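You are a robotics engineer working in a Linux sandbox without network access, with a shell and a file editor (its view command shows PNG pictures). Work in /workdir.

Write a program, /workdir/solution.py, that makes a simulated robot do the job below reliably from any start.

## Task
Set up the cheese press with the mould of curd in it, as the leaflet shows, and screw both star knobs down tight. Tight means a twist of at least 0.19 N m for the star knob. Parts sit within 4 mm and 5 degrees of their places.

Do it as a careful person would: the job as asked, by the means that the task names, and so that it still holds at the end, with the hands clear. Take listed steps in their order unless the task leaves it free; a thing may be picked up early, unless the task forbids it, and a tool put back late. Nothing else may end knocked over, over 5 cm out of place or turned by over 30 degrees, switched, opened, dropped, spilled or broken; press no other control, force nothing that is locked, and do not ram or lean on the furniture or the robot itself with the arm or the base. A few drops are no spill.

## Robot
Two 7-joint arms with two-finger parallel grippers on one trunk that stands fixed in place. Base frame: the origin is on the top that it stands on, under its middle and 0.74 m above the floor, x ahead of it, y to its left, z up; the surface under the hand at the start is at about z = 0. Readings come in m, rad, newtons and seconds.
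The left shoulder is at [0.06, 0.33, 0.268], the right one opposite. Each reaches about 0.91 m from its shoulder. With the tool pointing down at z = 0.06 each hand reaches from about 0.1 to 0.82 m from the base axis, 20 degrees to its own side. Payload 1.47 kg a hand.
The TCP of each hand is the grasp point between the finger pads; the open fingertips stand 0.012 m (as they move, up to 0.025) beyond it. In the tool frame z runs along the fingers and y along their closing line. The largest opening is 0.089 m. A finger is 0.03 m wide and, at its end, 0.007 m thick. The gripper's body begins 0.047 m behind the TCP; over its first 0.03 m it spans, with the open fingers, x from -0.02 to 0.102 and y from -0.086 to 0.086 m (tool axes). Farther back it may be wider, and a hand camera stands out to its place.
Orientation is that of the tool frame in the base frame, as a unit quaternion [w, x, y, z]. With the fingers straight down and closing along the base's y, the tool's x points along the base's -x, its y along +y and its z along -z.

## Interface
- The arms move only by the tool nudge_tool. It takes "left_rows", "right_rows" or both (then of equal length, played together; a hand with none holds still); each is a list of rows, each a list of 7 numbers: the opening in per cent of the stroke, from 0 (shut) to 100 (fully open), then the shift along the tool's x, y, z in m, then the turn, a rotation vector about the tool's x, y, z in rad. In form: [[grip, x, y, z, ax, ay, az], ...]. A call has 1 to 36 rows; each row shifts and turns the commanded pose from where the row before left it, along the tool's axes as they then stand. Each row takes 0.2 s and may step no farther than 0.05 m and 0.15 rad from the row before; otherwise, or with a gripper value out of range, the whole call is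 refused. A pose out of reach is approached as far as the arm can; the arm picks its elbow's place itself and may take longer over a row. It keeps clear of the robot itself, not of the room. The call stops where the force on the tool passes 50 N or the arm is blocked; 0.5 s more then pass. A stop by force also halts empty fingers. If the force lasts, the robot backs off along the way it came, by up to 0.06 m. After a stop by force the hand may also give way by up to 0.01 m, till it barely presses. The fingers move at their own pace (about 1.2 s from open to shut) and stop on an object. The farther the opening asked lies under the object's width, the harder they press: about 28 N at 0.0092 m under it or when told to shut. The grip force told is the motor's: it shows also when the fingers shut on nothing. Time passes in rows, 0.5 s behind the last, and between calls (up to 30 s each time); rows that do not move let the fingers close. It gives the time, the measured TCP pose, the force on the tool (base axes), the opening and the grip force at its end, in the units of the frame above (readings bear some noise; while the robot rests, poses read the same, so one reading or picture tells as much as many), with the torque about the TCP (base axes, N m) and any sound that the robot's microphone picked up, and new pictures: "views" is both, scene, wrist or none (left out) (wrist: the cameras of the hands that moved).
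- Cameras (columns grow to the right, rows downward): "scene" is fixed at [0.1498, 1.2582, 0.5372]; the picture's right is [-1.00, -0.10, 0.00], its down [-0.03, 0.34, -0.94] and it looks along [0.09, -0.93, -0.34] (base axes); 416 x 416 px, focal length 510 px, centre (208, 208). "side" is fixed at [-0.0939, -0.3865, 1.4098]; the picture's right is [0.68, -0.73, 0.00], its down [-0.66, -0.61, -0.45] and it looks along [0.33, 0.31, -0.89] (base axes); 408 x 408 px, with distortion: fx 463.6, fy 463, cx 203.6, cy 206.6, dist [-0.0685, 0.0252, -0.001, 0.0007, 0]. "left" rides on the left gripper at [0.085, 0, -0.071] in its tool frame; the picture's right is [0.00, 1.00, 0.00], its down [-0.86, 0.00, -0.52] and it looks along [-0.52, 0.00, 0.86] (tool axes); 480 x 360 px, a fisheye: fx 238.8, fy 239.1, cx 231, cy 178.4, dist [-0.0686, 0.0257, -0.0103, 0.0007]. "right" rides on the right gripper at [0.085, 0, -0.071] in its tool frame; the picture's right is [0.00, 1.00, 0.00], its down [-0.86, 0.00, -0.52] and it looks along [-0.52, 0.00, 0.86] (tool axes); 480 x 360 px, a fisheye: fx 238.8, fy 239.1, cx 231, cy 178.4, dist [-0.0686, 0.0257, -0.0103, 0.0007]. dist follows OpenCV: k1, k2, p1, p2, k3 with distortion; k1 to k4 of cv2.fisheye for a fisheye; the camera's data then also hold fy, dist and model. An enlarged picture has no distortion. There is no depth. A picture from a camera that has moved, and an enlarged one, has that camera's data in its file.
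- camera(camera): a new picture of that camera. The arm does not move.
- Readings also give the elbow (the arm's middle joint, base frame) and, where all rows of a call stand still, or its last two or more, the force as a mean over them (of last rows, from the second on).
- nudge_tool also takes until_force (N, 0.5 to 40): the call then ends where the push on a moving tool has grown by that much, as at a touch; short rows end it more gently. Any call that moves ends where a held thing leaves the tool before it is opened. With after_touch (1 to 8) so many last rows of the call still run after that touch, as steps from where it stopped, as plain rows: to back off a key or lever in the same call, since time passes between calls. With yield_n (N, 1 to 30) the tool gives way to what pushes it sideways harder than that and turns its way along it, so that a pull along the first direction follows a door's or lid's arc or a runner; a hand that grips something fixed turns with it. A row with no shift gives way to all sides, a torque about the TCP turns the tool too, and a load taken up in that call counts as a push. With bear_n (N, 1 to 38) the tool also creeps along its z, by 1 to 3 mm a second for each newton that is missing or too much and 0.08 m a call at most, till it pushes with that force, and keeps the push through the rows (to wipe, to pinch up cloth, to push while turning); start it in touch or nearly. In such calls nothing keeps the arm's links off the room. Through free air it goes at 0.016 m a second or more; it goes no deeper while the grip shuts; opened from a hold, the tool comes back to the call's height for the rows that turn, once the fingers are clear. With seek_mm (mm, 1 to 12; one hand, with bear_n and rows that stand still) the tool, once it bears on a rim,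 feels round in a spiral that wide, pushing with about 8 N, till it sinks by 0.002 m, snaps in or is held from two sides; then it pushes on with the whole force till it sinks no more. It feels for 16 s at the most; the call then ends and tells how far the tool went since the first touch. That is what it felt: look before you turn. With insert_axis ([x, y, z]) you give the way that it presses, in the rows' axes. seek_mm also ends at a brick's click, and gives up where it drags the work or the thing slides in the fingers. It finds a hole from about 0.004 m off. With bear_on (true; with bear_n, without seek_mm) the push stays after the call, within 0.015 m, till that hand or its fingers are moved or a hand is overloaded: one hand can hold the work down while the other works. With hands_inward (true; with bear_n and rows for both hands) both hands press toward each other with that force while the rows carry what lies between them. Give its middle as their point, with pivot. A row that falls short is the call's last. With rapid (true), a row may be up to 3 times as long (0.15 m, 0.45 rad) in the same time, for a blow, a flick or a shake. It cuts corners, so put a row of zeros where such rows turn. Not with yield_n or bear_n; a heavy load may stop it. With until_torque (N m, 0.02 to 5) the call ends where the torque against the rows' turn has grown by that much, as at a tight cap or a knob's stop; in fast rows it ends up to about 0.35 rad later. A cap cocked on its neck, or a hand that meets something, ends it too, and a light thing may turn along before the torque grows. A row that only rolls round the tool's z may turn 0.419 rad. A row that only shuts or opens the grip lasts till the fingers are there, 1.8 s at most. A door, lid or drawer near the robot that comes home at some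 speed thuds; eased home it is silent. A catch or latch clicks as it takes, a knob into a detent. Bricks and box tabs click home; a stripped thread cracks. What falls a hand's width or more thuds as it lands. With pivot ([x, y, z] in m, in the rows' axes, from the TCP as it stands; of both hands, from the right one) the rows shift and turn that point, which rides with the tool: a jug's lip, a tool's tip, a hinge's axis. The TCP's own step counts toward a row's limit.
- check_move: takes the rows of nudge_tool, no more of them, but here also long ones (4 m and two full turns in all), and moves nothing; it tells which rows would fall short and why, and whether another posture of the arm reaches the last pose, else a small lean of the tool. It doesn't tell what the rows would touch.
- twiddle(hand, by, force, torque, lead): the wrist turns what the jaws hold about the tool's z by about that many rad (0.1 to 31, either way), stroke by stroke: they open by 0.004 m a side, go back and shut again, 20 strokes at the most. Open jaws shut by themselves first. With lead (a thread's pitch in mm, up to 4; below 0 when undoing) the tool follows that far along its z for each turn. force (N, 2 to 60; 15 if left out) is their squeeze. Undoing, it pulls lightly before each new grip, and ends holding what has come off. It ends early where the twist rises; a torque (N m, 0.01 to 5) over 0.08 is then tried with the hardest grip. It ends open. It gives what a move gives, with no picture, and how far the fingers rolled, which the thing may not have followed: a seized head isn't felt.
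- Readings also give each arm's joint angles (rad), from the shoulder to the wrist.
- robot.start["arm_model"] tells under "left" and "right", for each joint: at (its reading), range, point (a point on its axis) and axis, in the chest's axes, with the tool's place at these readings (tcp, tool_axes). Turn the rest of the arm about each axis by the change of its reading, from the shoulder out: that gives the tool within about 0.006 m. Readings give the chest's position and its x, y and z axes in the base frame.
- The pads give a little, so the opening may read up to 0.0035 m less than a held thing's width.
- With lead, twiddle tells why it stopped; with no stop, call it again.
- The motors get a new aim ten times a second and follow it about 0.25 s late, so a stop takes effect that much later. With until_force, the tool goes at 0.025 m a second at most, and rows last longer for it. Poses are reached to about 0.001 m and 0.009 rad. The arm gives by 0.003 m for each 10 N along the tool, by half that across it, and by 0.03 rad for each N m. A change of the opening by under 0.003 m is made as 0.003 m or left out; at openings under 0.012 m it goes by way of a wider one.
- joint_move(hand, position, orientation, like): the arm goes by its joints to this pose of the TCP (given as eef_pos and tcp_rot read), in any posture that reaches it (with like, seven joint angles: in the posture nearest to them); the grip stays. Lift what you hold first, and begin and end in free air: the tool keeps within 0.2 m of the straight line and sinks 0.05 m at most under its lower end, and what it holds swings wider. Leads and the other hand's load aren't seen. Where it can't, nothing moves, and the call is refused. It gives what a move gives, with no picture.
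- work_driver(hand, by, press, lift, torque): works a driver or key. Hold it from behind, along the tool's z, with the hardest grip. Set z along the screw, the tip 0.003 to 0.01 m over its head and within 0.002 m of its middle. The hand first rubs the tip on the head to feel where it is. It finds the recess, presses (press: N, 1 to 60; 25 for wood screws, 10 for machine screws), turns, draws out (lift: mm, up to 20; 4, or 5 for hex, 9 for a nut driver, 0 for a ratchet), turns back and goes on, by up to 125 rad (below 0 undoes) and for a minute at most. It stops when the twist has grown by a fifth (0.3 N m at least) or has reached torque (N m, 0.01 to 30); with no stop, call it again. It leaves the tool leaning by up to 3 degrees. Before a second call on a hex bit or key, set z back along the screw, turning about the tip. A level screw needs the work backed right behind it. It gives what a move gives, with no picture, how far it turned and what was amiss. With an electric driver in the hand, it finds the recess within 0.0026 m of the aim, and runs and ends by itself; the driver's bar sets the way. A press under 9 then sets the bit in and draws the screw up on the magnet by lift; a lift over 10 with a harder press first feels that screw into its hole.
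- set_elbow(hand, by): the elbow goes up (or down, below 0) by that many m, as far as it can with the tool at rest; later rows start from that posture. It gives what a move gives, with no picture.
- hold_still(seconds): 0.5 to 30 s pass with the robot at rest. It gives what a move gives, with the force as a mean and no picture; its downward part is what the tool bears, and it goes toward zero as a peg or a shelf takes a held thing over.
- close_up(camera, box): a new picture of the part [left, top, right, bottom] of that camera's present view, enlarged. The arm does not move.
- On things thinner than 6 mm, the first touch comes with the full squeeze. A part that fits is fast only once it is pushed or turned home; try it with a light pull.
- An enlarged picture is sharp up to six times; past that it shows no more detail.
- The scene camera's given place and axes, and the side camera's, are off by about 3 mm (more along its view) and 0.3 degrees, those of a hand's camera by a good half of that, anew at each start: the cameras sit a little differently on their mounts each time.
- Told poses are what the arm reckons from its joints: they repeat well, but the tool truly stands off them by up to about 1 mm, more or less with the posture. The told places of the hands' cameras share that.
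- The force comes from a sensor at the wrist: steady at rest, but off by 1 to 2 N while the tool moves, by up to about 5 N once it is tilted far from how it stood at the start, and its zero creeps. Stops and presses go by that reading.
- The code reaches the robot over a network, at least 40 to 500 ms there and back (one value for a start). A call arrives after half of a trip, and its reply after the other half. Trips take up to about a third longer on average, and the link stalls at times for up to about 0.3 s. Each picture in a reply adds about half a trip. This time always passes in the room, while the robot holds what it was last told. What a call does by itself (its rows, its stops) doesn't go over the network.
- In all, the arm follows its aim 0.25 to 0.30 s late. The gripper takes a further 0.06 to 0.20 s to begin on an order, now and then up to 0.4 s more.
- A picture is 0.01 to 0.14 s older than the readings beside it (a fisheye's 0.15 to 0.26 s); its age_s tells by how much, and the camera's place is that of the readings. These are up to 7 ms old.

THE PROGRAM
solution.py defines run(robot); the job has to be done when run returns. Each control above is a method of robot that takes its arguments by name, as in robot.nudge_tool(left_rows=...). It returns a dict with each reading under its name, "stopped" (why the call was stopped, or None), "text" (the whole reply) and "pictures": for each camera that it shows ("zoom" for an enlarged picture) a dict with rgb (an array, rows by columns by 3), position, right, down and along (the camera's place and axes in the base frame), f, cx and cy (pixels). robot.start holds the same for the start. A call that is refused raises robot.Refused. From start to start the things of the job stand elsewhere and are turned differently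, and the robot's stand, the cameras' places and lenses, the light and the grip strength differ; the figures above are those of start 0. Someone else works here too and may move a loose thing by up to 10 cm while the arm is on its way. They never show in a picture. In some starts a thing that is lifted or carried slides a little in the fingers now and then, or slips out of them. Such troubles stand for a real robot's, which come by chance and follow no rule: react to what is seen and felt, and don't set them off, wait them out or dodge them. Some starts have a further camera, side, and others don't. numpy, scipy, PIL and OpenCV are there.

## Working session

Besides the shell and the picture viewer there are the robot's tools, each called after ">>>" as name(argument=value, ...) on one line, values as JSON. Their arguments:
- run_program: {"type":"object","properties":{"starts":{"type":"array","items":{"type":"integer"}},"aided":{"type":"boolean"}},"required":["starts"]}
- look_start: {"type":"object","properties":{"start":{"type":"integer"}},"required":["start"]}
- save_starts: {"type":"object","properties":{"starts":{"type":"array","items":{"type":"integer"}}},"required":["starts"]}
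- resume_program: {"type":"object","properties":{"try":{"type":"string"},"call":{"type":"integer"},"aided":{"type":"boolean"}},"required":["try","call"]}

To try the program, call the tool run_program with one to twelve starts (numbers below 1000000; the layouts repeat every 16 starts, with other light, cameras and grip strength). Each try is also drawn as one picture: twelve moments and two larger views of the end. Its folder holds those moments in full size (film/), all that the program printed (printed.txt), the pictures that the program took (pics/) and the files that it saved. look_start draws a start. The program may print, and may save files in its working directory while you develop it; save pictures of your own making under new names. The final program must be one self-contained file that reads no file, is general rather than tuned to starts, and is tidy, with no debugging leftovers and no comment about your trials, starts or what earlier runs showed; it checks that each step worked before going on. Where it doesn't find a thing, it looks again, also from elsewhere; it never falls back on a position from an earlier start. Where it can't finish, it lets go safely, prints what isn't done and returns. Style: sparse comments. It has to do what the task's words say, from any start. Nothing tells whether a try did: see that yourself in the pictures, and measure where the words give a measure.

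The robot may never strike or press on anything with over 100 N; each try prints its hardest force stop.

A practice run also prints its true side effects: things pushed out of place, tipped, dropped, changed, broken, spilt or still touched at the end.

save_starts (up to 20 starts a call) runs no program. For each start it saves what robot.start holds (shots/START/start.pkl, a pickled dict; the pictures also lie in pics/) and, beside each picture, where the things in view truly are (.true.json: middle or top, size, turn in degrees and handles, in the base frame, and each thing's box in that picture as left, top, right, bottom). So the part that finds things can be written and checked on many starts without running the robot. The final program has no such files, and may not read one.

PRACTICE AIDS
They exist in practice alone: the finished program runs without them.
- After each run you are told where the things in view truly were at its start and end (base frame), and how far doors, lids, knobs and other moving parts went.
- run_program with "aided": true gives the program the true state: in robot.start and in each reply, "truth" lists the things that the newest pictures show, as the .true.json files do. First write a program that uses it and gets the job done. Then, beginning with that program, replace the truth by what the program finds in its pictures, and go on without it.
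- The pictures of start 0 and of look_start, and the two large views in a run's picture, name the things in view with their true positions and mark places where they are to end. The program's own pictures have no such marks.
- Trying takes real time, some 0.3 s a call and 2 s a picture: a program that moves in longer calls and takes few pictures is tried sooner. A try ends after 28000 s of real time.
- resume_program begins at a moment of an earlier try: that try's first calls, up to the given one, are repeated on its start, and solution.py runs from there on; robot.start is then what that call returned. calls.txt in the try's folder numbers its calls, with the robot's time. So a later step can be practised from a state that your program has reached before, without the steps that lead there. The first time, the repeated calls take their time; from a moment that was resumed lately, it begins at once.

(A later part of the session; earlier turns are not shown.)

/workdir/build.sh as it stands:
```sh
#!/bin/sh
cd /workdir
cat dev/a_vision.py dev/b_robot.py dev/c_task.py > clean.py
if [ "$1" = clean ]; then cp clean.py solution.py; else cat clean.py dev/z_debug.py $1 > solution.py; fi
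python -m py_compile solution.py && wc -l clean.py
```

```bash
cd /workdir && grep -v "settle\|breed" runs/052_start133/log.txt | cut -c1-170 | head -70
```

```text
[719 1407s] match 1 press base 0.86 [353.06 -45.65   0.   104.02   0.  ] d [-1.   -0.33  0.  ]
[719 1407s] ### RELOCATED [352.34 -45.49   0.   104.13   0.  ] [False, True]
[724 1424s] match 2 post 0.87 [ 373.86 -130.56    0.    104.13    0.  ] d [0.32 0.71 0.  ]
[727 1427s] match 3 post 0.96 [ 373.88 -130.76    0.    104.13    0.  ] d [ 0.02 -0.19  0.  ]
[730 1432s] match 4 post 1.00 [ 373.99 -130.54    0.    104.13    0.  ] d [0.11 0.22 0.  ]
[733 1434s] match 5 post 0.99 [ 373.92 -130.79    0.    104.13    0.  ] d [-0.07 -0.25  0.  ]
[736 1437s] match 6 post 0.99 [ 373.62 -130.66    0.    104.13    0.  ] d [-0.31  0.12  0.  ]
[739 1442s] match 7 post 0.94 [ 373.94 -130.77    0.    104.13    0.  ] d [ 0.33 -0.11  0.  ]
[742 1445s] match 8 post 1.00 [ 373.94 -130.98    0.    104.13    0.  ] d [-0.01 -0.21  0.  ]
[742 1445s] mount right [-1.7214 -0.4833 -0.9482] [ 1.9719 -0.8488  3.1616]
[745 1451s] match 9 pusher block 0.76 [351.73 -40.96  98.    74.     0.  ] d [-0.42  4.15  0.  ]
[746 1451s] match 10 post 1.00 [ 373.55 -130.9     0.    104.13    0.  ] d [-0.36 -0.18  0.  ]
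[747 1451s] match 11 post 1.00 [330.77  39.99   0.   104.13   0.  ] d [-0.53 -0.05  0.  ]
[752 1461s] feel False foot [351.5  -41.3  133.7   58.98   0.26] err [-0.2 -0.3  0.1] rot [-4.  2. -0.] F [ 0.3 -0.2  0.1] w 0.068 gf 0.0
[753 1463s] fingers 0.038 err [-0.  -0.2  0.6] rot [-1.  2. -0.] F [ 0.3 -0.4  1.1] w 0.0491 gf 27.5
[754 1465s] feel False foot [352.3  -45.1  134.1   58.98   0.11] err [0.1 0.4 0.5] rot [-1.  2. -0.] F [0.1 1.7 0.1] w 0.0491 gf 28.0
[755 1466s] fingers 0.058 err [0.2 0.3 0.4] rot [-1.  2. -0.] F [ 0.4 -0.2  0.2] w 0.0581 gf 0.0
[759 1473s] match 12 pusher block 0.78 [352.81 -44.45  98.    74.     0.  ] d [0.65 1.01 0.  ]
[760 1473s] match 13 post 1.00 [ 373.76 -130.81    0.    104.13    0.  ] d [-0.15 -0.08  0.  ]
[761 1473s] match 14 post 1.00 [330.94  40.23   0.   104.13   0.  ] d [-0.37  0.19  0.  ]
[761 1473s] CENTRED [352.16 -45.46  98.    74.     0.  ]
[764 1483s] elbow [-0.227 -1.173 -0.482  2.384 -0.457  1.855 -0.834] [-0.984 -0.948 -0.169  2.424 -0.136  1.658 -1.367] err [ 0.2 -1.2  0.1] rot [-2.  0.  0.] F [ 0.1  0.
[768 1489s] match 15 press bar 1.00 [359.99 239.18   0.   -38.23   0.  ] d [-0.01 -0.82  0.  ]
[772 1496s] feel False foot [385.9  218.7   27.6  -38.03   0.26] err [-0.  -0.1  0.3] rot [ 3. -3.  3.] F [-0.1  0.4 -1.3] w 0.0537 gf 0.0
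[773 1498s] fingers 0.024 err [ 0.2 -0.2  0.4] rot [ 3. -3.  3.] F [ 0.   0.5 -1.3] w 0.0359 gf 28.0
[774 1500s] TOOK left press bar lean 0 held [-33.2614  -0.      27.6808] q [-0.496 -0.042  0.836  2.7    0.063  0.468 -0.38 ]
[775 1500s] route left press bar to [305.93 -85.96 277.68 -75.87   0.  ] (29, [59, 72, 72, 74, 101, 134, 182, 241, 265, 277])
[777 1507s] match 16 post 0.87 [ 373.98 -130.86    0.    104.13    0.  ] d [ 0.08 -0.14  0.  ]
[778 1507s] route left press bar to [263.33  84.8  277.68 -75.87   0.  ] (10, [277, 277, 277, 277, 277, 277, 277, 277, 277, 277])
[780 1511s] match 17 post 0.88 [330.88  39.83   0.   104.13   0.  ] d [-0.43 -0.21  0.  ]
[781 1511s] match 18 press bar 0.91 [254.23 117.46 250.3  -75.91   0.61] d [-0.52  0.05  0.09]
[781 1511s] match 19 press bar 0.91 [254.23 117.44 250.3  -75.91   0.61] d [-0.51  0.05  0.08]
[781 1511s] match 20 press bar 0.92 [254.21 117.56 250.17 -75.91   0.61] d [-0.63  0.07 -4.78]
[781 1511s] match 21 press bar 0.58 [255.83 116.27 243.39 -76.7    4.07] d [ 1.02 -1.2  -3.02]
[781 1511s] match 22 press bar 0.51 [253.82 118.97 241.23 -75.94   5.86] d [-2.1   0.12 -5.84]
[781 1511s] match 23 press bar 0.44 [253.18 121.27 237.7  -75.98   7.61] d [-4.49  0.18 -7.31]
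[781 1511s] match 24 press bar 0.22 [253.93 121.47 230.06 -76.5    7.44] d [-4.49 -0.62 -4.68]
[781 1511s] held True [-33.7835   0.0452  27.7666] axis [-0.0021 -0.0044 -1.    ] err [-0.4 -0.1  0.2] rot [1. 4. 2.] F [ 0.1  0.6 -2.3] w 0.0359 gf 27.6
[785 1522s] feel False foot [352.8  -45.87 214.2  -75.82   0.09] err [ 0.3 -0.4  0.2] rot [ 0. -1.  0.] F [-0.2  0.6 -2.3] w 0.0359 gf 27.4
[787 1537s] feel False foot [353.19 -45.79 149.62 -75.75   0.08] err [ 0.8 -0.3  0.6] rot [0. 1. 1.] F [-0.5  1.   1. ] w 0.0359 gf 27.6
[788 1538s] fingers 0.044 err [ 0.5  0.  -0.4] rot [0. 1. 1.] F [-0.3  0.8 -1.4] w 0.0443 gf 0.0
[790 1541s] match 25 press bar 0.84 [353.19 -45.67 150.   -75.76   0.  ] d [ 0.76 -0.16  0.  ]
[790 1541s] === FITTED press bar [352.43 -45.52 150.   -75.83   0.  ] rel base [ -0.4898   0.4089 150.    ]
Traceback (most recent call last):
  File "solution.py", line 1837, in run
    try: job.run()
         ~~~~~~~^^
  File "solution.py", line 1717, in run
    self.persist(self.complete, seat)
    ~~~~~~~~~~~~^^^^^^^^^^^^^^^^^^^^^
  File "solution.py", line 1689, in persist
    return step(*arguments)
  File "solution.py", line 1852, in _complete
    self.relocate(); _c(self, seat); raise SystemError("done")
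                                     ^^^^^^^^^^^^^^^^^^^^^^^^^
SystemError: done
[790 1541s] end
```

```bash
cd /workdir && ./build.sh && mkdir -p bak2 && cp dev/a_vision.py dev/b_robot.py dev/c_task.py dev/z_debug.py bak2/ && cat st.py
```

```text
1728 clean.py
import sys,glob,re
for f in sorted(glob.glob(f'/workdir/runs/{sys.argv[1]}*/log.txt')):
    L=open(f).read()
    print(f.split('/')[-2], 'took',L.count('TOOK'),'down',L.count('SET DOWN'),'tight',re.findall(r'TIGHT (\w+) \[.*?, .*?, (.*?)\] (\S+)',L),'misses',len(re.findall(r'feel True foot',L)),'stops',re.findall(r'STOP \w+ stopped in row \d+ \(\w+ hand\): (.{0,40})',L.replace('the torque grew','').replace('STOP nudge_tool stopped in row','STOP x stopped in row')) and [s for s in re.findall(r'STOP .*?\): (.{0,40})',L) if 'torque' not in s and 'left the tool' not in s])
```

>>> run_program(starts=[144,145,147,148,149,150,151,152,153,154,155,156])

```text
start 144: the program ran to its end; ended at 1065 s after 536 calls; force stops 0; side effects: none; picture: runs/053_start144/film.png
truly, at the start (base frame, m): press base middle [0.381, 0.02, 0.111], turned -93.0 degrees; whey dish middle [0.41, 0.295, 0.012], turned 30.0 degrees; curd mould middle [0.452, -0.183, 0.037], turned -92.0 degrees; follower disc middle [0.222, 0.22, 0.019], turned -11.0 degrees; pusher block middle [0.556, -0.249, 0.032], turned 94.0 degrees; press bar middle [0.116, 0.038, 0.009], turned -98.0 degrees; press spring middle [0.186, 0.38, 0.018], turned 56.0 degrees; thrust washer middle [0.224, -0.162, 0.005], turned -85.0 degrees; press spring middle [0.218, 0.318, 0.018], turned -154.0 degrees; thrust washer middle [0.414, -0.415, 0.005], turned -168.0 degrees; star knob middle [0.311, -0.338, 0.014], turned 67.0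 degrees; star knob middle [0.567, -0.002, 0.014], turned -82.0 degrees; leaflet middle [0.655, 0.266, 0.133], turned -85.0 degrees
truly, at the end (base frame, m): press base middle [0.382, 0.02, 0.111], turned -93.0 degrees; whey dish middle [0.382, 0.02, 0.042], turned -30.0 degrees; curd mould middle [0.382, 0.02, 0.071], turned -21.0 degrees; follower disc middle [0.382, 0.02, 0.103], turned -29.0 degrees; pusher block middle [0.381, 0.02, 0.129], turned 122.0 degrees; press bar middle [0.382, 0.02, 0.159], turned -93.0 degrees; press spring middle [0.386, 0.108, 0.186], turned -22.0 degrees; thrust washer middle [0.386, 0.108, 0.208], turned 167.0 degrees; press spring middle [0.378, -0.068, 0.186], turned -99.0 degrees; thrust washer middle [0.378, -0.067, 0.208], turned -95.0 degrees; star knob middle [0.378, -0.068, 0.228], turned 161.0 degrees; star knob middle [0.386, 0.108, 0.228], turned 145.0 degrees
The press is set up and both knobs are tight.

start 145: the program ran to its end; ended at 850 s after 486 calls; force stops 0; side effects: none; picture: runs/053_start145/film.png
truly, at the start (base frame, m): press base middle [0.38, 0.018, 0.111], turned -97.0 degrees; whey dish middle [0.361, 0.282, 0.012], turned 176.0 degrees; curd mould middle [0.535, -0.183, 0.037], turned 172.0 degrees; follower disc middle [0.191, 0.325, 0.019], turned 78.0 degrees; pusher block middle [0.243, -0.306, 0.032], turned -162.0 degrees; press bar middle [0.232, 0.081, 0.009], turned -92.0 degrees; press spring middle [0.172, 0.11, 0.018], turned 23.0 degrees; thrust washer middle [0.326, -0.389, 0.005], turned 74.0 degrees; press spring middle [0.526, 0.06, 0.018], turned 135.0 degrees; thrust washer middle [0.473, -0.364, 0.005], turned -59.0 degrees; star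 knob middle [0.15, -0.043, 0.014], turned -163.0 degrees; star knob middle [0.342, -0.248, 0.014], turned 176.0 degrees; leaflet middle [0.657, 0.3, 0.133], turned -90.0 degrees
truly, at the end (base frame, m): press base middle [0.38, 0.018, 0.111], turned -97.0 degrees; whey dish middle [0.382, 0.018, 0.042], turned 81.0 degrees; curd mould middle [0.381, 0.019, 0.071], turned -120.0 degrees; follower disc middle [0.381, 0.018, 0.103], turned 40.0 degrees; pusher block middle [0.381, 0.019, 0.129], turned -139.0 degrees; press bar middle [0.381, 0.018, 0.159], turned 83.0 degrees; press spring middle [0.37, -0.069, 0.186], turned 133.0 degrees; thrust washer middle [0.37, -0.069, 0.208], turned 142.0 degrees; press spring middle [0.391, 0.106, 0.186], turned 62.0 degrees; thrust washer middle [0.392, 0.106, 0.208], turned -126.0 degrees; star knob middle [0.369, -0.069, 0.228], turned -148.0 degrees; star knob middle [0.391, 0.106, 0.228], turned -24.0 degrees
The press is set up and both knobs are tight.

start 147: the program ran to its end; ended at 880 s after 516 calls; force stops 0; side effects: none; picture: runs/053_start147/film.png
truly, at the start (base frame, m): press base middle [0.407, -0.117, 0.111], turned 172.0 degrees; whey dish middle [0.4, 0.185, 0.012], turned 132.0 degrees; curd mould middle [0.387, -0.448, 0.037], turned -104.0 degrees; follower disc middle [0.147, 0.103, 0.019], turned -4.0 degrees; pusher block middle [0.191, -0.429, 0.032], turned 33.0 degrees; press bar middle [0.228, -0.1, 0.009], turned -90.0 degrees; press spring middle [0.294, 0.323, 0.018], turned 47.0 degrees; thrust washer middle [0.244, -0.344, 0.005], turned -33.0 degrees; press spring middle [0.271, 0.112, 0.018], turned -84.0 degrees; thrust washer middle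 [0.559, -0.265, 0.005], turned 0.0 degrees; star knob middle [0.171, -0.177, 0.014], turned 5.0 degrees; star knob middle [0.285, -0.27, 0.014], turned 149.0 degrees; leaflet middle [0.632, 0.225, 0.133], turned -83.0 degrees
truly, at the end (base frame, m): press base middle [0.407, -0.117, 0.111], turned 172.0 degrees; whey dish middle [0.407, -0.117, 0.042], turned 173.0 degrees; curd mould middle [0.407, -0.117, 0.071], turned -81.0 degrees; follower disc middle [0.406, -0.116, 0.103], turned 18.0 degrees; pusher block middle [0.407, -0.116, 0.129], turned 101.0 degrees; press bar middle [0.408, -0.116, 0.159], turned -8.0 degrees; press spring middle [0.32, -0.105, 0.186], turned 8.0 degrees; thrust washer middle [0.32, -0.104, 0.208], turned 21.0 degrees; press spring middle [0.493, -0.13, 0.186], turned -3.0 degrees; thrust washer middle [0.494, -0.129, 0.208], turned 142.0 degrees; star knob middle [0.32, -0.104, 0.228], turned -56.0 degrees; star knob middle [0.494, -0.13, 0.228], turned -86.0 degrees
The press is set up and both knobs are tight.

start 148: the program ran to its end; ended at 748 s after 427 calls; force stops 0; side effects: none; picture: runs/053_start148/film.png
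truly, at the start (base frame, m): press base middle [0.368, -0.1, 0.111], turned -90.0 degrees; whey dish middle [0.419, 0.187, 0.012], turned -109.0 degrees; curd mould middle [0.399, -0.529, 0.037], turned 42.0 degrees; follower disc middle [0.151, 0.038, 0.019], turned 37.0 degrees; pusher block middle [0.26, -0.483, 0.032], turned -5.0 degrees; press bar middle [0.158, -0.141, 0.009], turned 39.0 degrees; press spring middle [0.344, 0.324, 0.018], turned -1.0 degrees; thrust washer middle [0.201, -0.35, 0.005], turned 135.0 degrees; press spring middle [0.187, 0.174, 0.018], turned 72.0 degrees; thrust washer middle [0.538, -0.275, 0.005], turned 88.0 degrees; star knob middle [0.312, -0.348, 0.014], turned -80.0 degrees; star knob middle [0.379, -0.338, 0.014], turned -144.0 degrees; leaflet middle [0.628, 0.222, 0.133], turned -85.0 degrees
truly, at the end (base frame, m): press base middle [0.368, -0.1, 0.111], turned -90.0 degrees; whey dish middle [0.369, -0.101, 0.042], turned -152.0 degrees; curd mould middle [0.37, -0.1, 0.071], turned 159.0 degrees; follower disc middle [0.369, -0.1, 0.103], turned -8.0 degrees; pusher block middle [0.368, -0.101, 0.129], turned 59.0 degrees; press bar middle [0.368, -0.101, 0.159], turned 89.0 degrees; press spring middle [0.318, 0.096, 0.01], turned -72.0 degrees; thrust washer middle [0.201, -0.35, 0.005], turned 135.0 degrees; press spring middle [0.187, 0.174, 0.018], turned 72.0 degrees; thrust washer middle [0.538, -0.275, 0.005], turned 88.0 degrees; star knob middle [0.312, -0.348, 0.014], turned -80.0 degrees; star knob middle [0.379, -0.338, 0.014], turned -144.0 degrees
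Mishap: the left hand stopped: stopped in row 13 (left hand): the held thing left the tool; the commanded pose is now the measured
[243 392s] HUNTED press spring [331.07 162.58  10.97  22.19  89.98] axis [0.9259 0.3777 0.0003] seated False
Mishap: there is no room to set the press spring down
[270 445s] HUNTED press spring [ 332.96  163.73   10.96 -158.13   89.99] axis [ 0.928   0.3726 -0.0001] seated False
Mishap: there is no room to set the press spring down
[293 484s] HUNTED press spring [ 338.96  166.78   11.   -159.66   89.94] axis [ 0.9376  0.3477 -0.0011] seated False
Mishap: there is no room to set the press spring down
[315 523s] HUNTED press spring [ 336.34  165.99   11.   -160.42   89.96] axis [ 0.9422  0.3351 -0.0007] seated False
[343 576s] HUNTED press spring [327.03  99.22  10.97  19.62  90.  ] axis [-0.942  -0.3357 -0.0001] seated False
Mishap: there is no room to set the press spring down
[368 627s] HUNTED press spring [286.02  85.61  10.97  19.63  89.92] axis [0.9419 0.3359 0.0015] seated False
Mishap: there is no room to set the press spring down
[390 668s] HUNTED press spring [ 292.26   87.63   10.94 -161.28   89.96] axis [ 0.9471  0.321  -0.0007] seated False
Mishap: there is no room to set the press spring down
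[410 704s] HUNTED press spring [294.11  88.12  10.87  17.98  89.89] axis [0.9512 0.3087 0.0018] seated False
Mishap: there is no room to set the press spring down
Not done: press spring, press spring, thrust washer, thrust washer, star knob, star knob

start 149: the program ran to its end; ended at 1014 s after 540 calls; force stops 0; side effects: none; picture: runs/053_start149/film.png
truly, at the start (base frame, m): press base middle [0.357, 0.042, 0.111], turned -84.0 degrees; whey dish middle [0.379, 0.269, 0.012], turned -105.0 degrees; curd mould middle [0.459, -0.242, 0.037], turned -113.0 degrees; follower disc middle [0.292, 0.44, 0.019], turned 164.0 degrees; pusher block middle [0.261, -0.367, 0.032], turned 51.0 degrees; press bar middle [0.207, 0.04, 0.009], turned -91.0 degrees; press spring middle [0.167, 0.19, 0.018], turned 93.0 degrees; thrust washer middle [0.142, -0.054, 0.005], turned -11.0 degrees; press spring middle [0.083, 0.178, 0.018], turned -125.0 degrees; thrust washer middle [0.342, -0.147, 0.005], turned 31.0 degrees; star knob middle [0.351, -0.366, 0.014], turned -48.0 degrees; star knob middle [0.524, -0.015, 0.014], turned 75.0 degrees; leaflet middle [0.635, 0.302, 0.133], turned -88.0 degrees
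truly, at the end (base frame, m): press base middle [0.357, 0.042, 0.111], turned -84.0 degrees; whey dish middle [0.357, 0.042, 0.042], turned 155.0 degrees; curd mould middle [0.357, 0.042, 0.071], turned -33.0 degrees; follower disc middle [0.357, 0.042, 0.103], turned 96.0 degrees; pusher block middle [0.357, 0.042, 0.129], turned 117.0 degrees; press bar middle [0.357, 0.042, 0.159], turned 96.0 degrees; press spring middle [0.348, 0.13, 0.186], turned 104.0 degrees; thrust washer middle [0.366, -0.046, 0.208], turned -19.0 degrees; press spring middle [0.366, -0.046, 0.186], turned 16.0 degrees; thrust washer middle [0.347, 0.129, 0.208], turned 34.0 degrees; star knob middle [0.366, -0.046, 0.228], turned 50.0 degrees; star knob middle [0.347, 0.129, 0.228], turned 47.0 degrees
Mishap: the right hand stopped: stopped in row 5 (right hand): the held thing left the tool; the commanded pose is now the measure
[372 660s] HUNTED thrust washer [ 340.02 -147.81    0.    -29.84    0.  ] axis [0. 0. 1.] seated False
The press is set up and both knobs are tight.

start 150: the program ran to its end; ended at 1349 s after 747 calls; force stops 0; side effects: none; picture: runs/053_start150/film.png
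truly, at the start (base frame, m): press base middle [0.38, -0.142, 0.111], turned -166.0 degrees; whey dish middle [0.338, 0.123, 0.012], turned -19.0 degrees; curd mould middle [0.343, -0.448, 0.037], turned -143.0 degrees; follower disc middle [0.118, 0.202, 0.019], turned 56.0 degrees; pusher block middle [0.217, -0.457, 0.032], turned -138.0 degrees; press bar middle [0.176, -0.115, 0.009], turned -95.0 degrees; press spring middle [0.22, 0.324, 0.018], turned 14.0 degrees; thrust washer middle [-0.011, -0.256, 0.005], turned -108.0 degrees; press spring middle [0.189, 0.078, 0.018], turned 5.0 degrees; thrust washer middle [0.244, -0.316, 0.005], turned 90.0 degrees; star knob middle [0.097, -0.209, 0.014], turned -115.0 degrees; star knob middle [0.102, -0.134, 0.014], turned -148.0 degrees; leaflet middle [0.551, 0.206, 0.133], turned -91.0 degrees
truly, at the end (base frame, m): press base middle [0.38, -0.142, 0.111], turned -166.0 degrees; whey dish middle [0.381, -0.142, 0.042], turned -48.0 degrees; curd mould middle [0.381, -0.141, 0.071], turned -98.0 degrees; follower disc middle [0.382, -0.142, 0.103], turned 55.0 degrees; pusher block middle [0.381, -0.142, 0.129], turned -39.0 degrees; press bar middle [0.38, -0.142, 0.159], turned 14.0 degrees; press spring middle [0.296, -0.164, 0.186], turned -69.0 degrees; thrust washer middle [0.466, -0.121, 0.208], turned -136.0 degrees; press spring middle [0.466, -0.121, 0.186], turned -8.0 degrees; thrust washer middle [0.296, -0.163, 0.208], turned 119.0 degrees; star knob middle [0.466, -0.121, 0.228], turned -92.0 degrees; star knob middle [0.295, -0.163, 0.228], turned 148.0 degrees
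Mishap: the press bar is not seen in its place
[263 440s] ### RELOCATED [ 380.35 -141.73    0.     13.84    0.  ] [False, False]
[272 452s] HUNTED press bar [ 379.64 -144.44  180.56   14.49    3.53] axis [0.0482 0.0383 0.9981] seated False
Mishap: the right hand stopped: stopped in row 10 (right hand): the held thing left the tool; the commanded pose is now the measur
[328 579s] HUNTED press spring [218.93  -1.81  11.03  40.08  89.89] axis [-0.7652 -0.6438 -0.0019] seated False
Mishap: the left hand stopped: stopped in row 12 (left hand): the held thing left the tool; the commanded pose is now the measured
[369 649s] HUNTED press spring [ 332.73  399.87    0.   -133.      0.  ] axis [0. 0. 1.] seated False
Mishap: the right hand stopped: stopped in row 6 (right hand): the held thing left the tool; the commanded pose is now the measure
[566 967s] HUNTED thrust washer [179.35 -57.28   0.     8.71   0.  ] axis [0. 0. 1.] seated False
The press is set up and both knobs are tight.

start 151: the program ran to its end; ended at 903 s after 484 calls; force stops 0; side effects: none; picture: runs/053_start151/film.png
truly, at the start (base frame, m): press base middle [0.361, -0.065, 0.111], turned -101.0 degrees; whey dish middle [0.406, 0.284, 0.012], turned -156.0 degrees; curd mould middle [0.585, -0.28, 0.037], turned 56.0 degrees; follower disc middle [0.254, 0.16, 0.019], turned -84.0 degrees; pusher block middle [0.374, -0.398, 0.032], turned -74.0 degrees; press bar middle [0.136, -0.024, 0.009], turned -80.0 degrees; press spring middle [0.451, 0.131, 0.018], turned -24.0 degrees; thrust washer middle [0.286, -0.251, 0.005], turned -27.0 degrees; press spring middle [0.235, 0.302, 0.018], turned 24.0 degrees; thrust washer middle [0.445, -0.328, 0.005], turned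 21.0 degrees; star knob middle [0.517, -0.16, 0.014], turned 24.0 degrees; star knob middle [0.105, -0.191, 0.014], turned 125.0 degrees; leaflet middle [0.622, 0.218, 0.133], turned -90.0 degrees
truly, at the end (base frame, m): press base middle [0.361, -0.065, 0.111], turned -101.0 degrees; whey dish middle [0.36, -0.064, 0.042], turned 138.0 degrees; curd mould middle [0.361, -0.064, 0.071], turned 135.0 degrees; follower disc middle [0.362, -0.065, 0.103], turned -95.0 degrees; pusher block middle [0.361, -0.065, 0.129], turned -28.0 degrees; press bar middle [0.36, -0.065, 0.159], turned -101.0 degrees; press spring middle [0.344, -0.152, 0.186], turned -153.0 degrees; thrust washer middle [0.378, 0.021, 0.208], turned -111.0 degrees; press spring middle [0.378, 0.022, 0.186], turned -32.0 degrees; thrust washer middle [0.345, -0.151, 0.208], turned 70.0 degrees; star knob middle [0.345, -0.151, 0.228], turned 89.0 degrees; star knob middle [0.378, 0.022, 0.228], turned -134.0 degrees
The press is set up and both knobs are tight.

start 152: the program ran to its end; ended at 1038 s after 533 calls; force stops 0; side effects: none; picture: runs/053_start152/film.png
truly, at the start (base frame, m): press base middle [0.444, -0.085, 0.111], turned -28.0 degrees; whey dish middle [0.347, 0.154, 0.012], turned -87.0 degrees; curd mould middle [0.468, -0.334, 0.037], turned -22.0 degrees; follower disc middle [0.226, 0.314, 0.019], turned 144.0 degrees; pusher block middle [0.311, -0.275, 0.032], turned -119.0 degrees; press bar middle [0.257, -0.058, 0.009], turned -88.0 degrees; press spring middle [0.455, 0.25, 0.018], turned 105.0 degrees; thrust washer middle [0.336, -0.454, 0.005], turned 165.0 degrees; press spring middle [0.163, 0.163, 0.018], turned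 -46.0 degrees; thrust washer middle [0.094, -0.189, 0.005], turned -68.0 degrees; star knob middle [0.147, 0.048, 0.014], turned -159.0 degrees; star knob middle [0.2, -0.159, 0.014], turned -88.0 degrees; leaflet middle [0.62, 0.367, 0.133], turned -99.0 degrees
truly, at the end (base frame, m): press base middle [0.444, -0.085, 0.111], turned -28.0 degrees; whey dish middle [0.444, -0.086, 0.042], turned -91.0 degrees; curd mould middle [0.444, -0.084, 0.071], turned -50.0 degrees; follower disc middle [0.445, -0.085, 0.103], turned 70.0 degrees; pusher block middle [0.445, -0.084, 0.129], turned -102.0 degrees; press bar middle [0.445, -0.085, 0.159], turned -28.0 degrees; press spring middle [0.522, -0.127, 0.186], turned 145.0 degrees; thrust washer middle [0.521, -0.126, 0.208], turned -44.0 degrees; press spring middle [0.367, -0.043, 0.186], turned -27.0 degrees; thrust washer middle [0.367, -0.043, 0.208], turned -157.0 degrees; star knob middle [0.521, -0.127, 0.228], turned -89.0 degrees; star knob middle [0.367, -0.043, 0.228], turned 45.0 degrees
The press is set up and both knobs are tight.

start 153: the program ran to its end; ended at 992 s after 506 calls; force stops 0; side effects: none; picture: runs/053_start153/film.png
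truly, at the start (base frame, m): press base middle [0.4, -0.028, 0.111], turned 108.0 degrees; whey dish middle [0.453, 0.26, 0.012], turned -8.0 degrees; curd mould middle [0.387, -0.465, 0.037], turned 73.0 degrees; follower disc middle [0.3, 0.192, 0.019], turned 65.0 degrees; pusher block middle [0.344, -0.338, 0.032], turned 69.0 degrees; press bar middle [0.134, 0.15, 0.009], turned -115.0 degrees; press spring middle [0.206, 0.345, 0.018], turned 106.0 degrees; thrust washer middle [0.222, -0.076, 0.005], turned 152.0 degrees; press spring middle [0.276, 0.346, 0.018], turned 87.0 degrees; thrust washer middle [0.199, -0.259, 0.005], turned -133.0 degrees; star knob middle [0.567, -0.256, 0.014], turned -167.0 degrees; star knob middle [0.196, -0.012, 0.014], turned 72.0 degrees; leaflet middle [0.669, 0.314, 0.133], turned -92.0 degrees
truly, at the end (base frame, m): press base middle [0.4, -0.028, 0.111], turned 108.0 degrees; whey dish middle [0.401, -0.028, 0.042], turned -10.0 degrees; curd mould middle [0.4, -0.028, 0.071], turned -150.0 degrees; follower disc middle [0.401, -0.028, 0.103], turned 68.0 degrees; pusher block middle [0.4, -0.027, 0.129], turned 117.0 degrees; press bar middle [0.4, -0.028, 0.159], turned -73.0 degrees; press spring middle [0.374, 0.056, 0.186], turned 84.0 degrees; thrust washer middle [0.427, -0.112, 0.208], turned 140.0 degrees; press spring middle [0.427, -0.112, 0.186], turned 55.0 degrees; thrust washer middle [0.373, 0.056, 0.208], turned 154.0 degrees; star knob middle [0.373, 0.056, 0.228], turned -14.0 degrees; star knob middle [0.427, -0.112, 0.228], turned 120.0 degrees
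Mishap: the press spring is not properly in the fingers
[247 451s] HUNTED press spring [ 330.36  427.11    0.   -158.88    0.  ] axis [0. 0. 1.] seated False
The press is set up and both knobs are tight.

start 154: the program ran to its end; ended at 1086 s after 505 calls; force stops 0; side effects: none; picture: runs/053_start154/film.png
truly, at the start (base frame, m): press base middle [0.36, -0.087, 0.111], turned -89.0 degrees; whey dish middle [0.415, 0.242, 0.012], turned -110.0 degrees; curd mould middle [0.376, -0.297, 0.037], turned -79.0 degrees; follower disc middle [0.183, 0.188, 0.019], turned -90.0 degrees; pusher block middle [0.333, -0.442, 0.032], turned -83.0 degrees; press bar middle [0.225, -0.101, 0.009], turned 91.0 degrees; press spring middle [0.33, 0.083, 0.018], turned 8.0 degrees; thrust washer middle [0.182, -0.412, 0.005], turned -56.0 degrees; press spring middle [0.501, -0.182, 0.018], turned 58.0 degrees; thrust washer middle [0.159, -0.121, 0.005], turned 97.0 degrees; star knob middle [0.531, -0.403, 0.014], turned 177.0 degrees; star knob middle [0.075, -0.209, 0.014], turned 113.0 degrees; leaflet middle [0.654, 0.182, 0.133], turned -91.0 degrees
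truly, at the end (base frame, m): press base middle [0.36, -0.087, 0.111], turned -89.0 degrees; whey dish middle [0.36, -0.087, 0.042], turned 150.0 degrees; curd mould middle [0.361, -0.087, 0.071], turned 12.0 degrees; follower disc middle [0.361, -0.087, 0.103], turned -89.0 degrees; pusher block middle [0.36, -0.087, 0.129], turned -23.0 degrees; press bar middle [0.36, -0.086, 0.159], turned 90.0 degrees; press spring middle [0.359, 0.002, 0.186], turned 68.0 degrees; thrust washer middle [0.36, 0.001, 0.208], turned -87.0 degrees; press spring middle [0.361, -0.174, 0.186], turned 103.0 degrees; thrust washer middle [0.361, -0.174, 0.208], turned 97.0 degrees; star knob middle [0.361, -0.175, 0.228], turned -78.0 degrees; star knob middle [0.359, 0.001, 0.228], turned 165.0 degrees
The press is set up and both knobs are tight.

start 155: the program ran to its end; ended at 910 s after 529 calls; force stops 6, the hardest at 85 N; side effects: none; picture: runs/053_start155/film.png
truly, at the start (base frame, m): press base middle [0.359, 0.06, 0.111], turned -87.0 degrees; whey dish middle [0.317, 0.288, 0.012], turned -22.0 degrees; curd mould middle [0.363, -0.192, 0.037], turned 178.0 degrees; follower disc middle [0.32, 0.443, 0.019], turned -106.0 degrees; pusher block middle [0.157, -0.184, 0.032], turned -34.0 degrees; press bar middle [0.131, 0.071, 0.009], turned -83.0 degrees; press spring middle [0.224, 0.161, 0.018], turned 123.0 degrees; thrust washer middle [0.234, 0.03, 0.005], turned 116.0 degrees; press spring middle [0.159, 0.286, 0.018], turned -13.0 degrees; thrust washer middle [0.227, -0.105, 0.005], turned -137.0 degrees; star knob middle [0.496, -0.088, 0.014], turned -157.0 degrees; star knob middle [0.371, -0.391, 0.014], turned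 46.0 degrees; leaflet middle [0.6, 0.337, 0.133], turned -97.0 degrees
truly, at the end (base frame, m): press base middle [0.318, 0.181, 0.111], turned -142.0 degrees; whey dish middle [0.318, 0.182, 0.042], turned -142.0 degrees; curd mould middle [0.319, 0.182, 0.071], turned -161.0 degrees; follower disc middle [0.319, 0.181, 0.103], turned 127.0 degrees; pusher block middle [0.319, 0.182, 0.129], turned -101.0 degrees; press bar middle [0.319, 0.182, 0.159], turned 37.0 degrees; press spring middle [0.25, 0.128, 0.186], turned -24.0 degrees; thrust washer middle [0.388, 0.236, 0.208], turned -147.0 degrees; press spring middle [0.388, 0.236, 0.186], turned -110.0 degrees; thrust washer middle [0.25, 0.128, 0.208], turned 173.0 degrees; star knob middle [0.256, 0.554, 0.014], turned -161.0 degrees; star knob middle [0.249, 0.127, 0.228], turned 112.0 degrees
Mishap: the left hand stopped: stopped in row 8 (left hand): the held thing left the tool; the commanded pose is now the measured 
[296 489s] HUNTED press spring [230.29 134.91   0.    50.8    0.  ] axis [0. 0. 1.] seated False
Mishap: the left hand stopped: it fell short
Mishap: the left hand stopped: stopped in row 8 (left hand): the held thing left the tool; the commanded pose is now the measured 
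Mishap: the left hand stopped: stopped in row 6 (left hand): the force on the tool passed its limit at 79 N (the readings are from
Mishap: the left hand stopped: stopped in row 4 (left hand): the force on the tool passed its limit at 72 N (the readings are from
Mishap: the left hand stopped: stopped in row 4 (left hand): the force on the tool passed its limit at 61 N (the readings are from
Mishap: the left hand stopped: stopped in row 4 (left hand): the force on the tool passed its limit at 76 N (the readings are from
Mishap: the left hand stopped: stopped in row 4 (left hand): the force on the tool passed its limit at 85 N (the readings are from
Mishap: the left hand stopped: stopped in row 4 (left hand): the force on the tool passed its limit at 80 N (the readings are from
Not done: star knob

start 156: the program ran to its end; ended at 941 s after 511 calls; force stops 0; side effects: none; picture: runs/053_start156/film.png
truly, at the start (base frame, m): press base middle [0.351, 0.155, 0.111], turned 5.0 degrees; whey dish middle [0.439, 0.479, 0.012], turned 149.0 degrees; curd mould middle [0.567, -0.041, 0.037], turned 103.0 degrees; follower disc middle [0.201, 0.506, 0.019], turned -87.0 degrees; pusher block middle [0.417, -0.057, 0.032], turned 3.0 degrees; press bar middle [0.13, 0.021, 0.009], turned 103.0 degrees; press spring middle [0.298, 0.439, 0.018], turned -176.0 degrees; thrust washer middle [0.109, 0.204, 0.005], turned 50.0 degrees; press spring middle [0.211, 0.331, 0.018], turned -86.0 degrees; thrust washer middle [0.351, -0.089, 0.005], turned -177.0 degrees; star knob middle [0.268, 0.368, 0.014], turned -172.0 degrees; star knob middle [0.529, 0.142, 0.014], turned 156.0 degrees; leaflet middle [0.656, 0.455, 0.133], turned -87.0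 degrees
truly, at the end (base frame, m): press base middle [0.351, 0.155, 0.111], turned 5.0 degrees; whey dish middle [0.352, 0.155, 0.042], turned 127.0 degrees; curd mould middle [0.352, 0.156, 0.071], turned 76.0 degrees; follower disc middle [0.352, 0.154, 0.103], turned -172.0 degrees; pusher block middle [0.352, 0.155, 0.129], turned -22.0 degrees; press bar middle [0.351, 0.154, 0.159], turned 5.0 degrees; press spring middle [0.264, 0.146, 0.186], turned 148.0 degrees; thrust washer middle [0.439, 0.163, 0.208], turned -19.0 degrees; press spring middle [0.439, 0.164, 0.186], turned 129.0 degrees; thrust washer middle [0.264, 0.146, 0.208], turned -127.0 degrees; star knob middle [0.264, 0.147, 0.228], turned -162.0 degrees; star knob middle [0.439, 0.163, 0.228], turned 33.0 degrees
Mishap: the left hand stopped: stopped in row 15 (left hand): the held thing left the tool; the commanded pose is now the measured
[223 361s] HUNTED press bar [166.83  69.96   0.   -27.79   0.  ] axis [0. 0. 1.] seated False
The press is set up and both knobs are tight.
```

```bash
cd /workdir && python st.py 053; grep -v "settle\|breed\|match " runs/053_start155/log.txt | tail -60 | cut -c1-420
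```

```text
053_start144 took 14 down 3 tight [('True', '0.31', '0.01'), ('True', '0.32', '0.0')] misses 8 stops []
053_start145 took 13 down 2 tight [('True', '0.34', '0.01'), ('True', '0.32', '0.0')] misses 7 stops []
053_start147 took 14 down 3 tight [('True', '0.35', '0.02'), ('True', '0.33', '0.01')] misses 9 stops []
053_start148 took 14 down 1 tight [] misses 4 stops []
053_start149 took 15 down 3 tight [('True', '0.31', '0.0'), ('True', '0.34', '0.01')] misses 9 stops []
053_start150 took 23 down 8 tight [('True', '0.3', '-0.01'), ('True', '0.3', '-0.01')] misses 13 stops []
053_start151 took 13 down 2 tight [('True', '0.33', '0.0'), ('True', '0.31', '-0.01')] misses 8 stops []
053_start152 took 15 down 4 tight [('True', '0.32', '0.03'), ('True', '0.33', '0.03')] misses 14 stops []
053_start153 took 13 down 2 tight [('True', '0.31', '0.0'), ('True', '0.3', '0.0')] misses 7 stops []
053_start154 took 14 down 3 tight [('True', '0.32', '0.0'), ('True', '0.28', '-0.02')] misses 12 stops []
053_start155 took 14 down 2 tight [('True', '0.3', '-0.01')] misses 7 stops ['the force on the tool passed its limit a', 'the force on the tool passed its limit a', 'the force on the tool passed its limit a', 'the force on the tool passed its limit a', 'the force on the tool passed its limit a', 'the force on the tool passed its limit a']
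053_start156 took 14 down 2 tight [('True', '0.31', '0.01'), ('True', '0.31', '0.01')] misses 9 stops []
[427 734s] held True [-0.9099 -0.1047 31.9204] axis [-0.0011  0.0017 -1.    ] err [-0.3  0.3  0.2] rot [ 0.  0. -3.] F [-0.2 -0.6 -0.8] w 0.0371 gf 22.3
[430 740s] feel True foot [363.22 -28.68 221.98 122.87   0.14] err [-0.3 -0.1 -0. ] rot [-2. -1. -0.] F [-0.4 -0.6 -0.3] w 0.0371 gf 22.6
[432 748s] feel True foot [363.45 -28.42 221.2  -98.33   0.11] err [-0.  0. -0.] rot [ 2.  2. -2.] F [-0.7 -0.7 -0.5] w 0.0371 gf 22.9
[434 750s] fingers 0.046 err [0. 0. 0.] rot [-0.  0. -3.] F [-0.2 -0.4 -0.4] w 0.0461 gf 0.0
[434 750s] === FITTED star knob [363.53 -28.45 221.2  -98.17   0.  ] rel base [-87.8944  -0.1918 221.1991]
[438 757s] fingers 0.026 err [-0.4 -0.2 -0.2] rot [-3.  3. -4.] F [-2.2 -2.7  0.8] w 0.0371 gf 22.6
[443 769s] fingers 0.026 err [-0.  -0.4 -0.1] rot [-2.  1.  2.] F [-0.9 -1.5  0.1] w 0.0371 gf 23.0
[448 781s] fingers 0.026 err [-0.6  0.1  0. ] rot [-4.  1.  3.] F [-1.4 -2.2  0.1] w 0.0371 gf 22.8
[453 792s] fingers 0.026 err [-0.2 -0.1  0.2] rot [0. 0. 1.] F [-1.3 -1.6  0. ] w 0.0371 gf 23.3
[458 803s] fingers 0.026 err [-0.1 -0.   0.5] rot [-1.  3.  2.] F [-0.9 -0.7  0.2] w 0.0371 gf 23.0
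[463 814s] fingers 0.026 err [-0.1 -0.3 -0. ] rot [-4.  1.  3.] F [-1.6 -1.7  0.4] w 0.0371 gf 22.4
[468 828s] fingers 0.026 err [-0.2 -0.1  0.2] rot [-5.  4. -1.] F [-2.  -2.9  0.5] w 0.0371 gf 23.2
[469 831s] STOP nudge_tool stopped in row 11 (right hand): the torque grew by the amount asked; the commanded pose is now the measured one
[472 833s] TIGHT True [0.06, -0.07, 0.3] -0.01
[473 835s] fingers 0.056 err [ 0.  -0.6 -0.5] rot [ 2.  2. 10.] F [-0.4 -0.4 -0.2] w 0.056 gf 0.1
[476 844s] SHORT right [ 121.   -535.3   339.2  -163.68    0.36] for [ 116.17 -532.35  340.   -164.48    0.  ] [-1.237, -0.906, -0.026, 2.421, -0.019, 1.632, 1.604]
[486 861s] feel False foot [494.7  -88.6   32.4  -37.2    0.16] err [-0.2  0.1  0.3] rot [-1.  3.  1.] F [0.1 0.3 0.6] w 0.0557 gf 0.0
[487 863s] fingers 0.026 err [-0.   0.3  0.4] rot [-1.  3.  1.] F [0.2 0.3 0.7] w 0.0371 gf 22.8
[488 865s] TOOK left star knob lean 0 held [ 0.2614 -0.     32.5001] q [ 0.215  0.801  0.698  1.611 -0.599  0.955  0.469]
[489 865s] route left star knob to [321.16 198.14 282.5  -57.2    0.  ] (25, [63, 77, 100, 150, 188, 213, 263, 270, 282])
[492 871s] held True [-0.1319 -0.0767 31.9695] axis [ 0.0006  0.0025 -1.    ] err [-0.7 -0.4  0.4] rot [ 4. -2.  1.] F [ 0.2 -0.1 -0.2] w 0.0371 gf 23.3
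[494 875s] SHORT left [353.7  147.7  263.5  -57.23   0.51] for [353.85 147.51 256.97 -57.2    0.15] [-0.284, -0.609, 0.686, 2.356, 0.384, 1.293, -0.801]
[495 876s] SHORT left [354.   147.6  263.2  -57.49   0.32] for [353.85 147.51 256.97 -57.2    0.15] [-0.288, -0.595, 0.686, 2.346, 0.38, 1.302, -0.803]
[495 876s] TROUBLE the left hand stopped: it fell short
Mishap: the left hand stopped: it fell short
[497 878s] SHORT left [354.   147.6  263.1  -57.49   0.32] for [354.   147.6  272.01 -57.49   0.32] [-0.286, -0.593, 0.686, 2.346, 0.379, 1.302, -0.801]
[498 878s] route left star knob to [360.07 269.9   72.   -36.98   0.03] (15, [269, 269, 268, 260, 252, 236, 219, 203, 183, 163, 143, 123, 103, 83, 71])
[500 881s] STOP nudge_tool stopped in row 8 (left hand): the held thing left the tool; the commanded pose is now the measured one
[500 881s] TROUBLE the left hand stopped: stopped in row 8 (left hand): the held thing left the tool; the commanded pose is now the measured one
Mishap: the left hand stopped: stopped in row 8 (left hand): the held thing left the tool; the commanded pose is now the measured one
[501 882s] SHORT left [361.8  215.1  237.4  -46.52   1.31] for [357.8  216.1  227.1  -46.68   1.88] [-0.354, -0.625, 0.592, 2.471, 0.374, 1.243, -0.796]
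[502 882s] route left star knob to [360.08 299.91  72.   -31.39   0.03] (11, [237, 218, 199, 180, 160, 140, 120, 98, 77, 76, 71])
[504 885s] STOP nudge_tool stopped in row 6 (left hand): the force on the tool passed its limit at 79 N (the readings are from after the stop); the commanded pose is now the measured one
[504 885s] TROUBLE the left hand stopped: stopped in row 6 (left hand): the force on the tool passed its limit at 79 N (the readings are from after the stop); the commanded pose is now the measured one
Mishap: the left hand stopped: stopped in row 6 (left hand): the force on the tool passed its limit at 79 N (the readings are from after the stop); the commanded pose is now the measured one
[506 886s] route left star knob to [330.07 299.9   72.   -31.6    0.03] (10, [202, 182, 162, 142, 122, 102, 82, 77, 76, 71])
[508 888s] STOP nudge_tool stopped in row 4 (left hand): the force on the tool passed its limit at 72 N (the readings are from after the stop); the commanded pose is now the measured one
[508 888s] TROUBLE the left hand stopped: stopped in row 4 (left hand): the force on the tool passed its limit at 72 N (the readings are from after the stop); the commanded pose is now the measured one
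Mishap: the left hand stopped: stopped in row 4 (left hand): the force on the tool passed its limit at 72 N (the readings are from after the stop); the commanded pose is now the measured one
[510 888s] route left star knob to [360.08 329.91  72.   -25.25   0.03] (11, [201, 181, 161, 141, 121, 101, 81, 77, 77, 76, 71])
[512 891s] STOP nudge_tool stopped in row 4 (left hand): the force on the tool passed its limit at 61 N (the readings are from after the stop); the commanded pose is now the measured one
[512 891s] TROUBLE the left hand stopped: stopped in row 4 (left hand): the force on the tool passed its limit at 61 N (the readings are from after the stop); the commanded pose is now the measured one
Mishap: the left hand stopped: stopped in row 4 (left hand): the force on the tool passed its limit at 61 N (the readings are from after the stop); the commanded pose is now the measured one
[514 892s] route left star knob to [360.08 329.91  72.   -26.     0.03] (11, [202, 182, 162, 142, 122, 102, 82, 77, 77, 76, 71])
[516 894s] STOP nudge_tool stopped in row 4 (left hand): the force on the tool passed its limit at 76 N (the readings are from after the stop); the commanded pose is now the measured one
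[516 894s] TROUBLE the left hand stopped: stopped in row 4 (left hand): the force on the tool passed its limit at 76 N (the readings are from after the stop); the commanded pose is now the measured one
Mishap: the left hand stopped: stopped in row 4 (left hand): the force on the tool passed its limit at 76 N (the readings are from after the stop); the commanded pose is now the measured one
[518 895s] route left star knob to [360.08 329.91  72.   -26.     0.03] (11, [202, 182, 162, 142, 122, 102, 82, 77, 77, 76, 71])
[520 898s] STOP nudge_tool stopped in row 4 (left hand): the force on the tool passed its limit at 85 N (the readings are from after the stop); the commanded pose is now the measured one
[520 898s] TROUBLE the left hand stopped: stopped in row 4 (left hand): the force on the tool passed its limit at 85 N (the readings are from after the stop); the commanded pose is now the measured one
Mishap: the left hand stopped: stopped in row 4 (left hand): the force on the tool passed its limit at 85 N (the readings are from after the stop); the commanded pose is now the measured one
[522 898s] route left star knob to [360.08 329.91  72.   -25.14   0.03] (11, [203, 183, 163, 143, 123, 103, 83, 77, 77, 76, 71])
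[524 900s] STOP nudge_tool stopped in row 4 (left hand): the force on the tool passed its limit at 80 N (the readings are from after the stop); the commanded pose is now the measured one
[524 900s] TROUBLE the left hand stopped: stopped in row 4 (left hand): the force on the tool passed its limit at 80 N (the readings are from after the stop); the commanded pose is now the measured one
Mishap: the left hand stopped: stopped in row 4 (left hand): the force on the tool passed its limit at 80 N (the readings are from after the stop); the commanded pose is now the measured one
[524 900s] TROUBLE too many mishaps
Not done: star knob
[526 903s] fingers 0.046 err [ 0.4 -0.1  0.5] rot [-0. -2. -2.] F [0.5 0.4 0.5] w 0.0461 gf 0.1
[527 906s] TEXT t: 905.6 | left_eef_pos: [0.3732, 0.2473, 0.2621] | left_tcp_rot: [0.011, 0.934, -0.343, 0.098] | left_wrist_force: [0.4, -0.1, 0.2] | left_torque: [0.01, 0.07, 0.0] | left_grip_width: 0.0461 | left_grasp_force: 0.2 | left_joint angles: [-0.29, -0.764, 0.417, 2.576, 0.405, 1.129, -0.806] | left_elbow: [-0.0949, 0.262, 0.5131] | right_eef_pos: [0.1212, -0.5352, 0.339] | right_tcp_rot: [0.0, -0.142, 0.9
[529 910s] end
```

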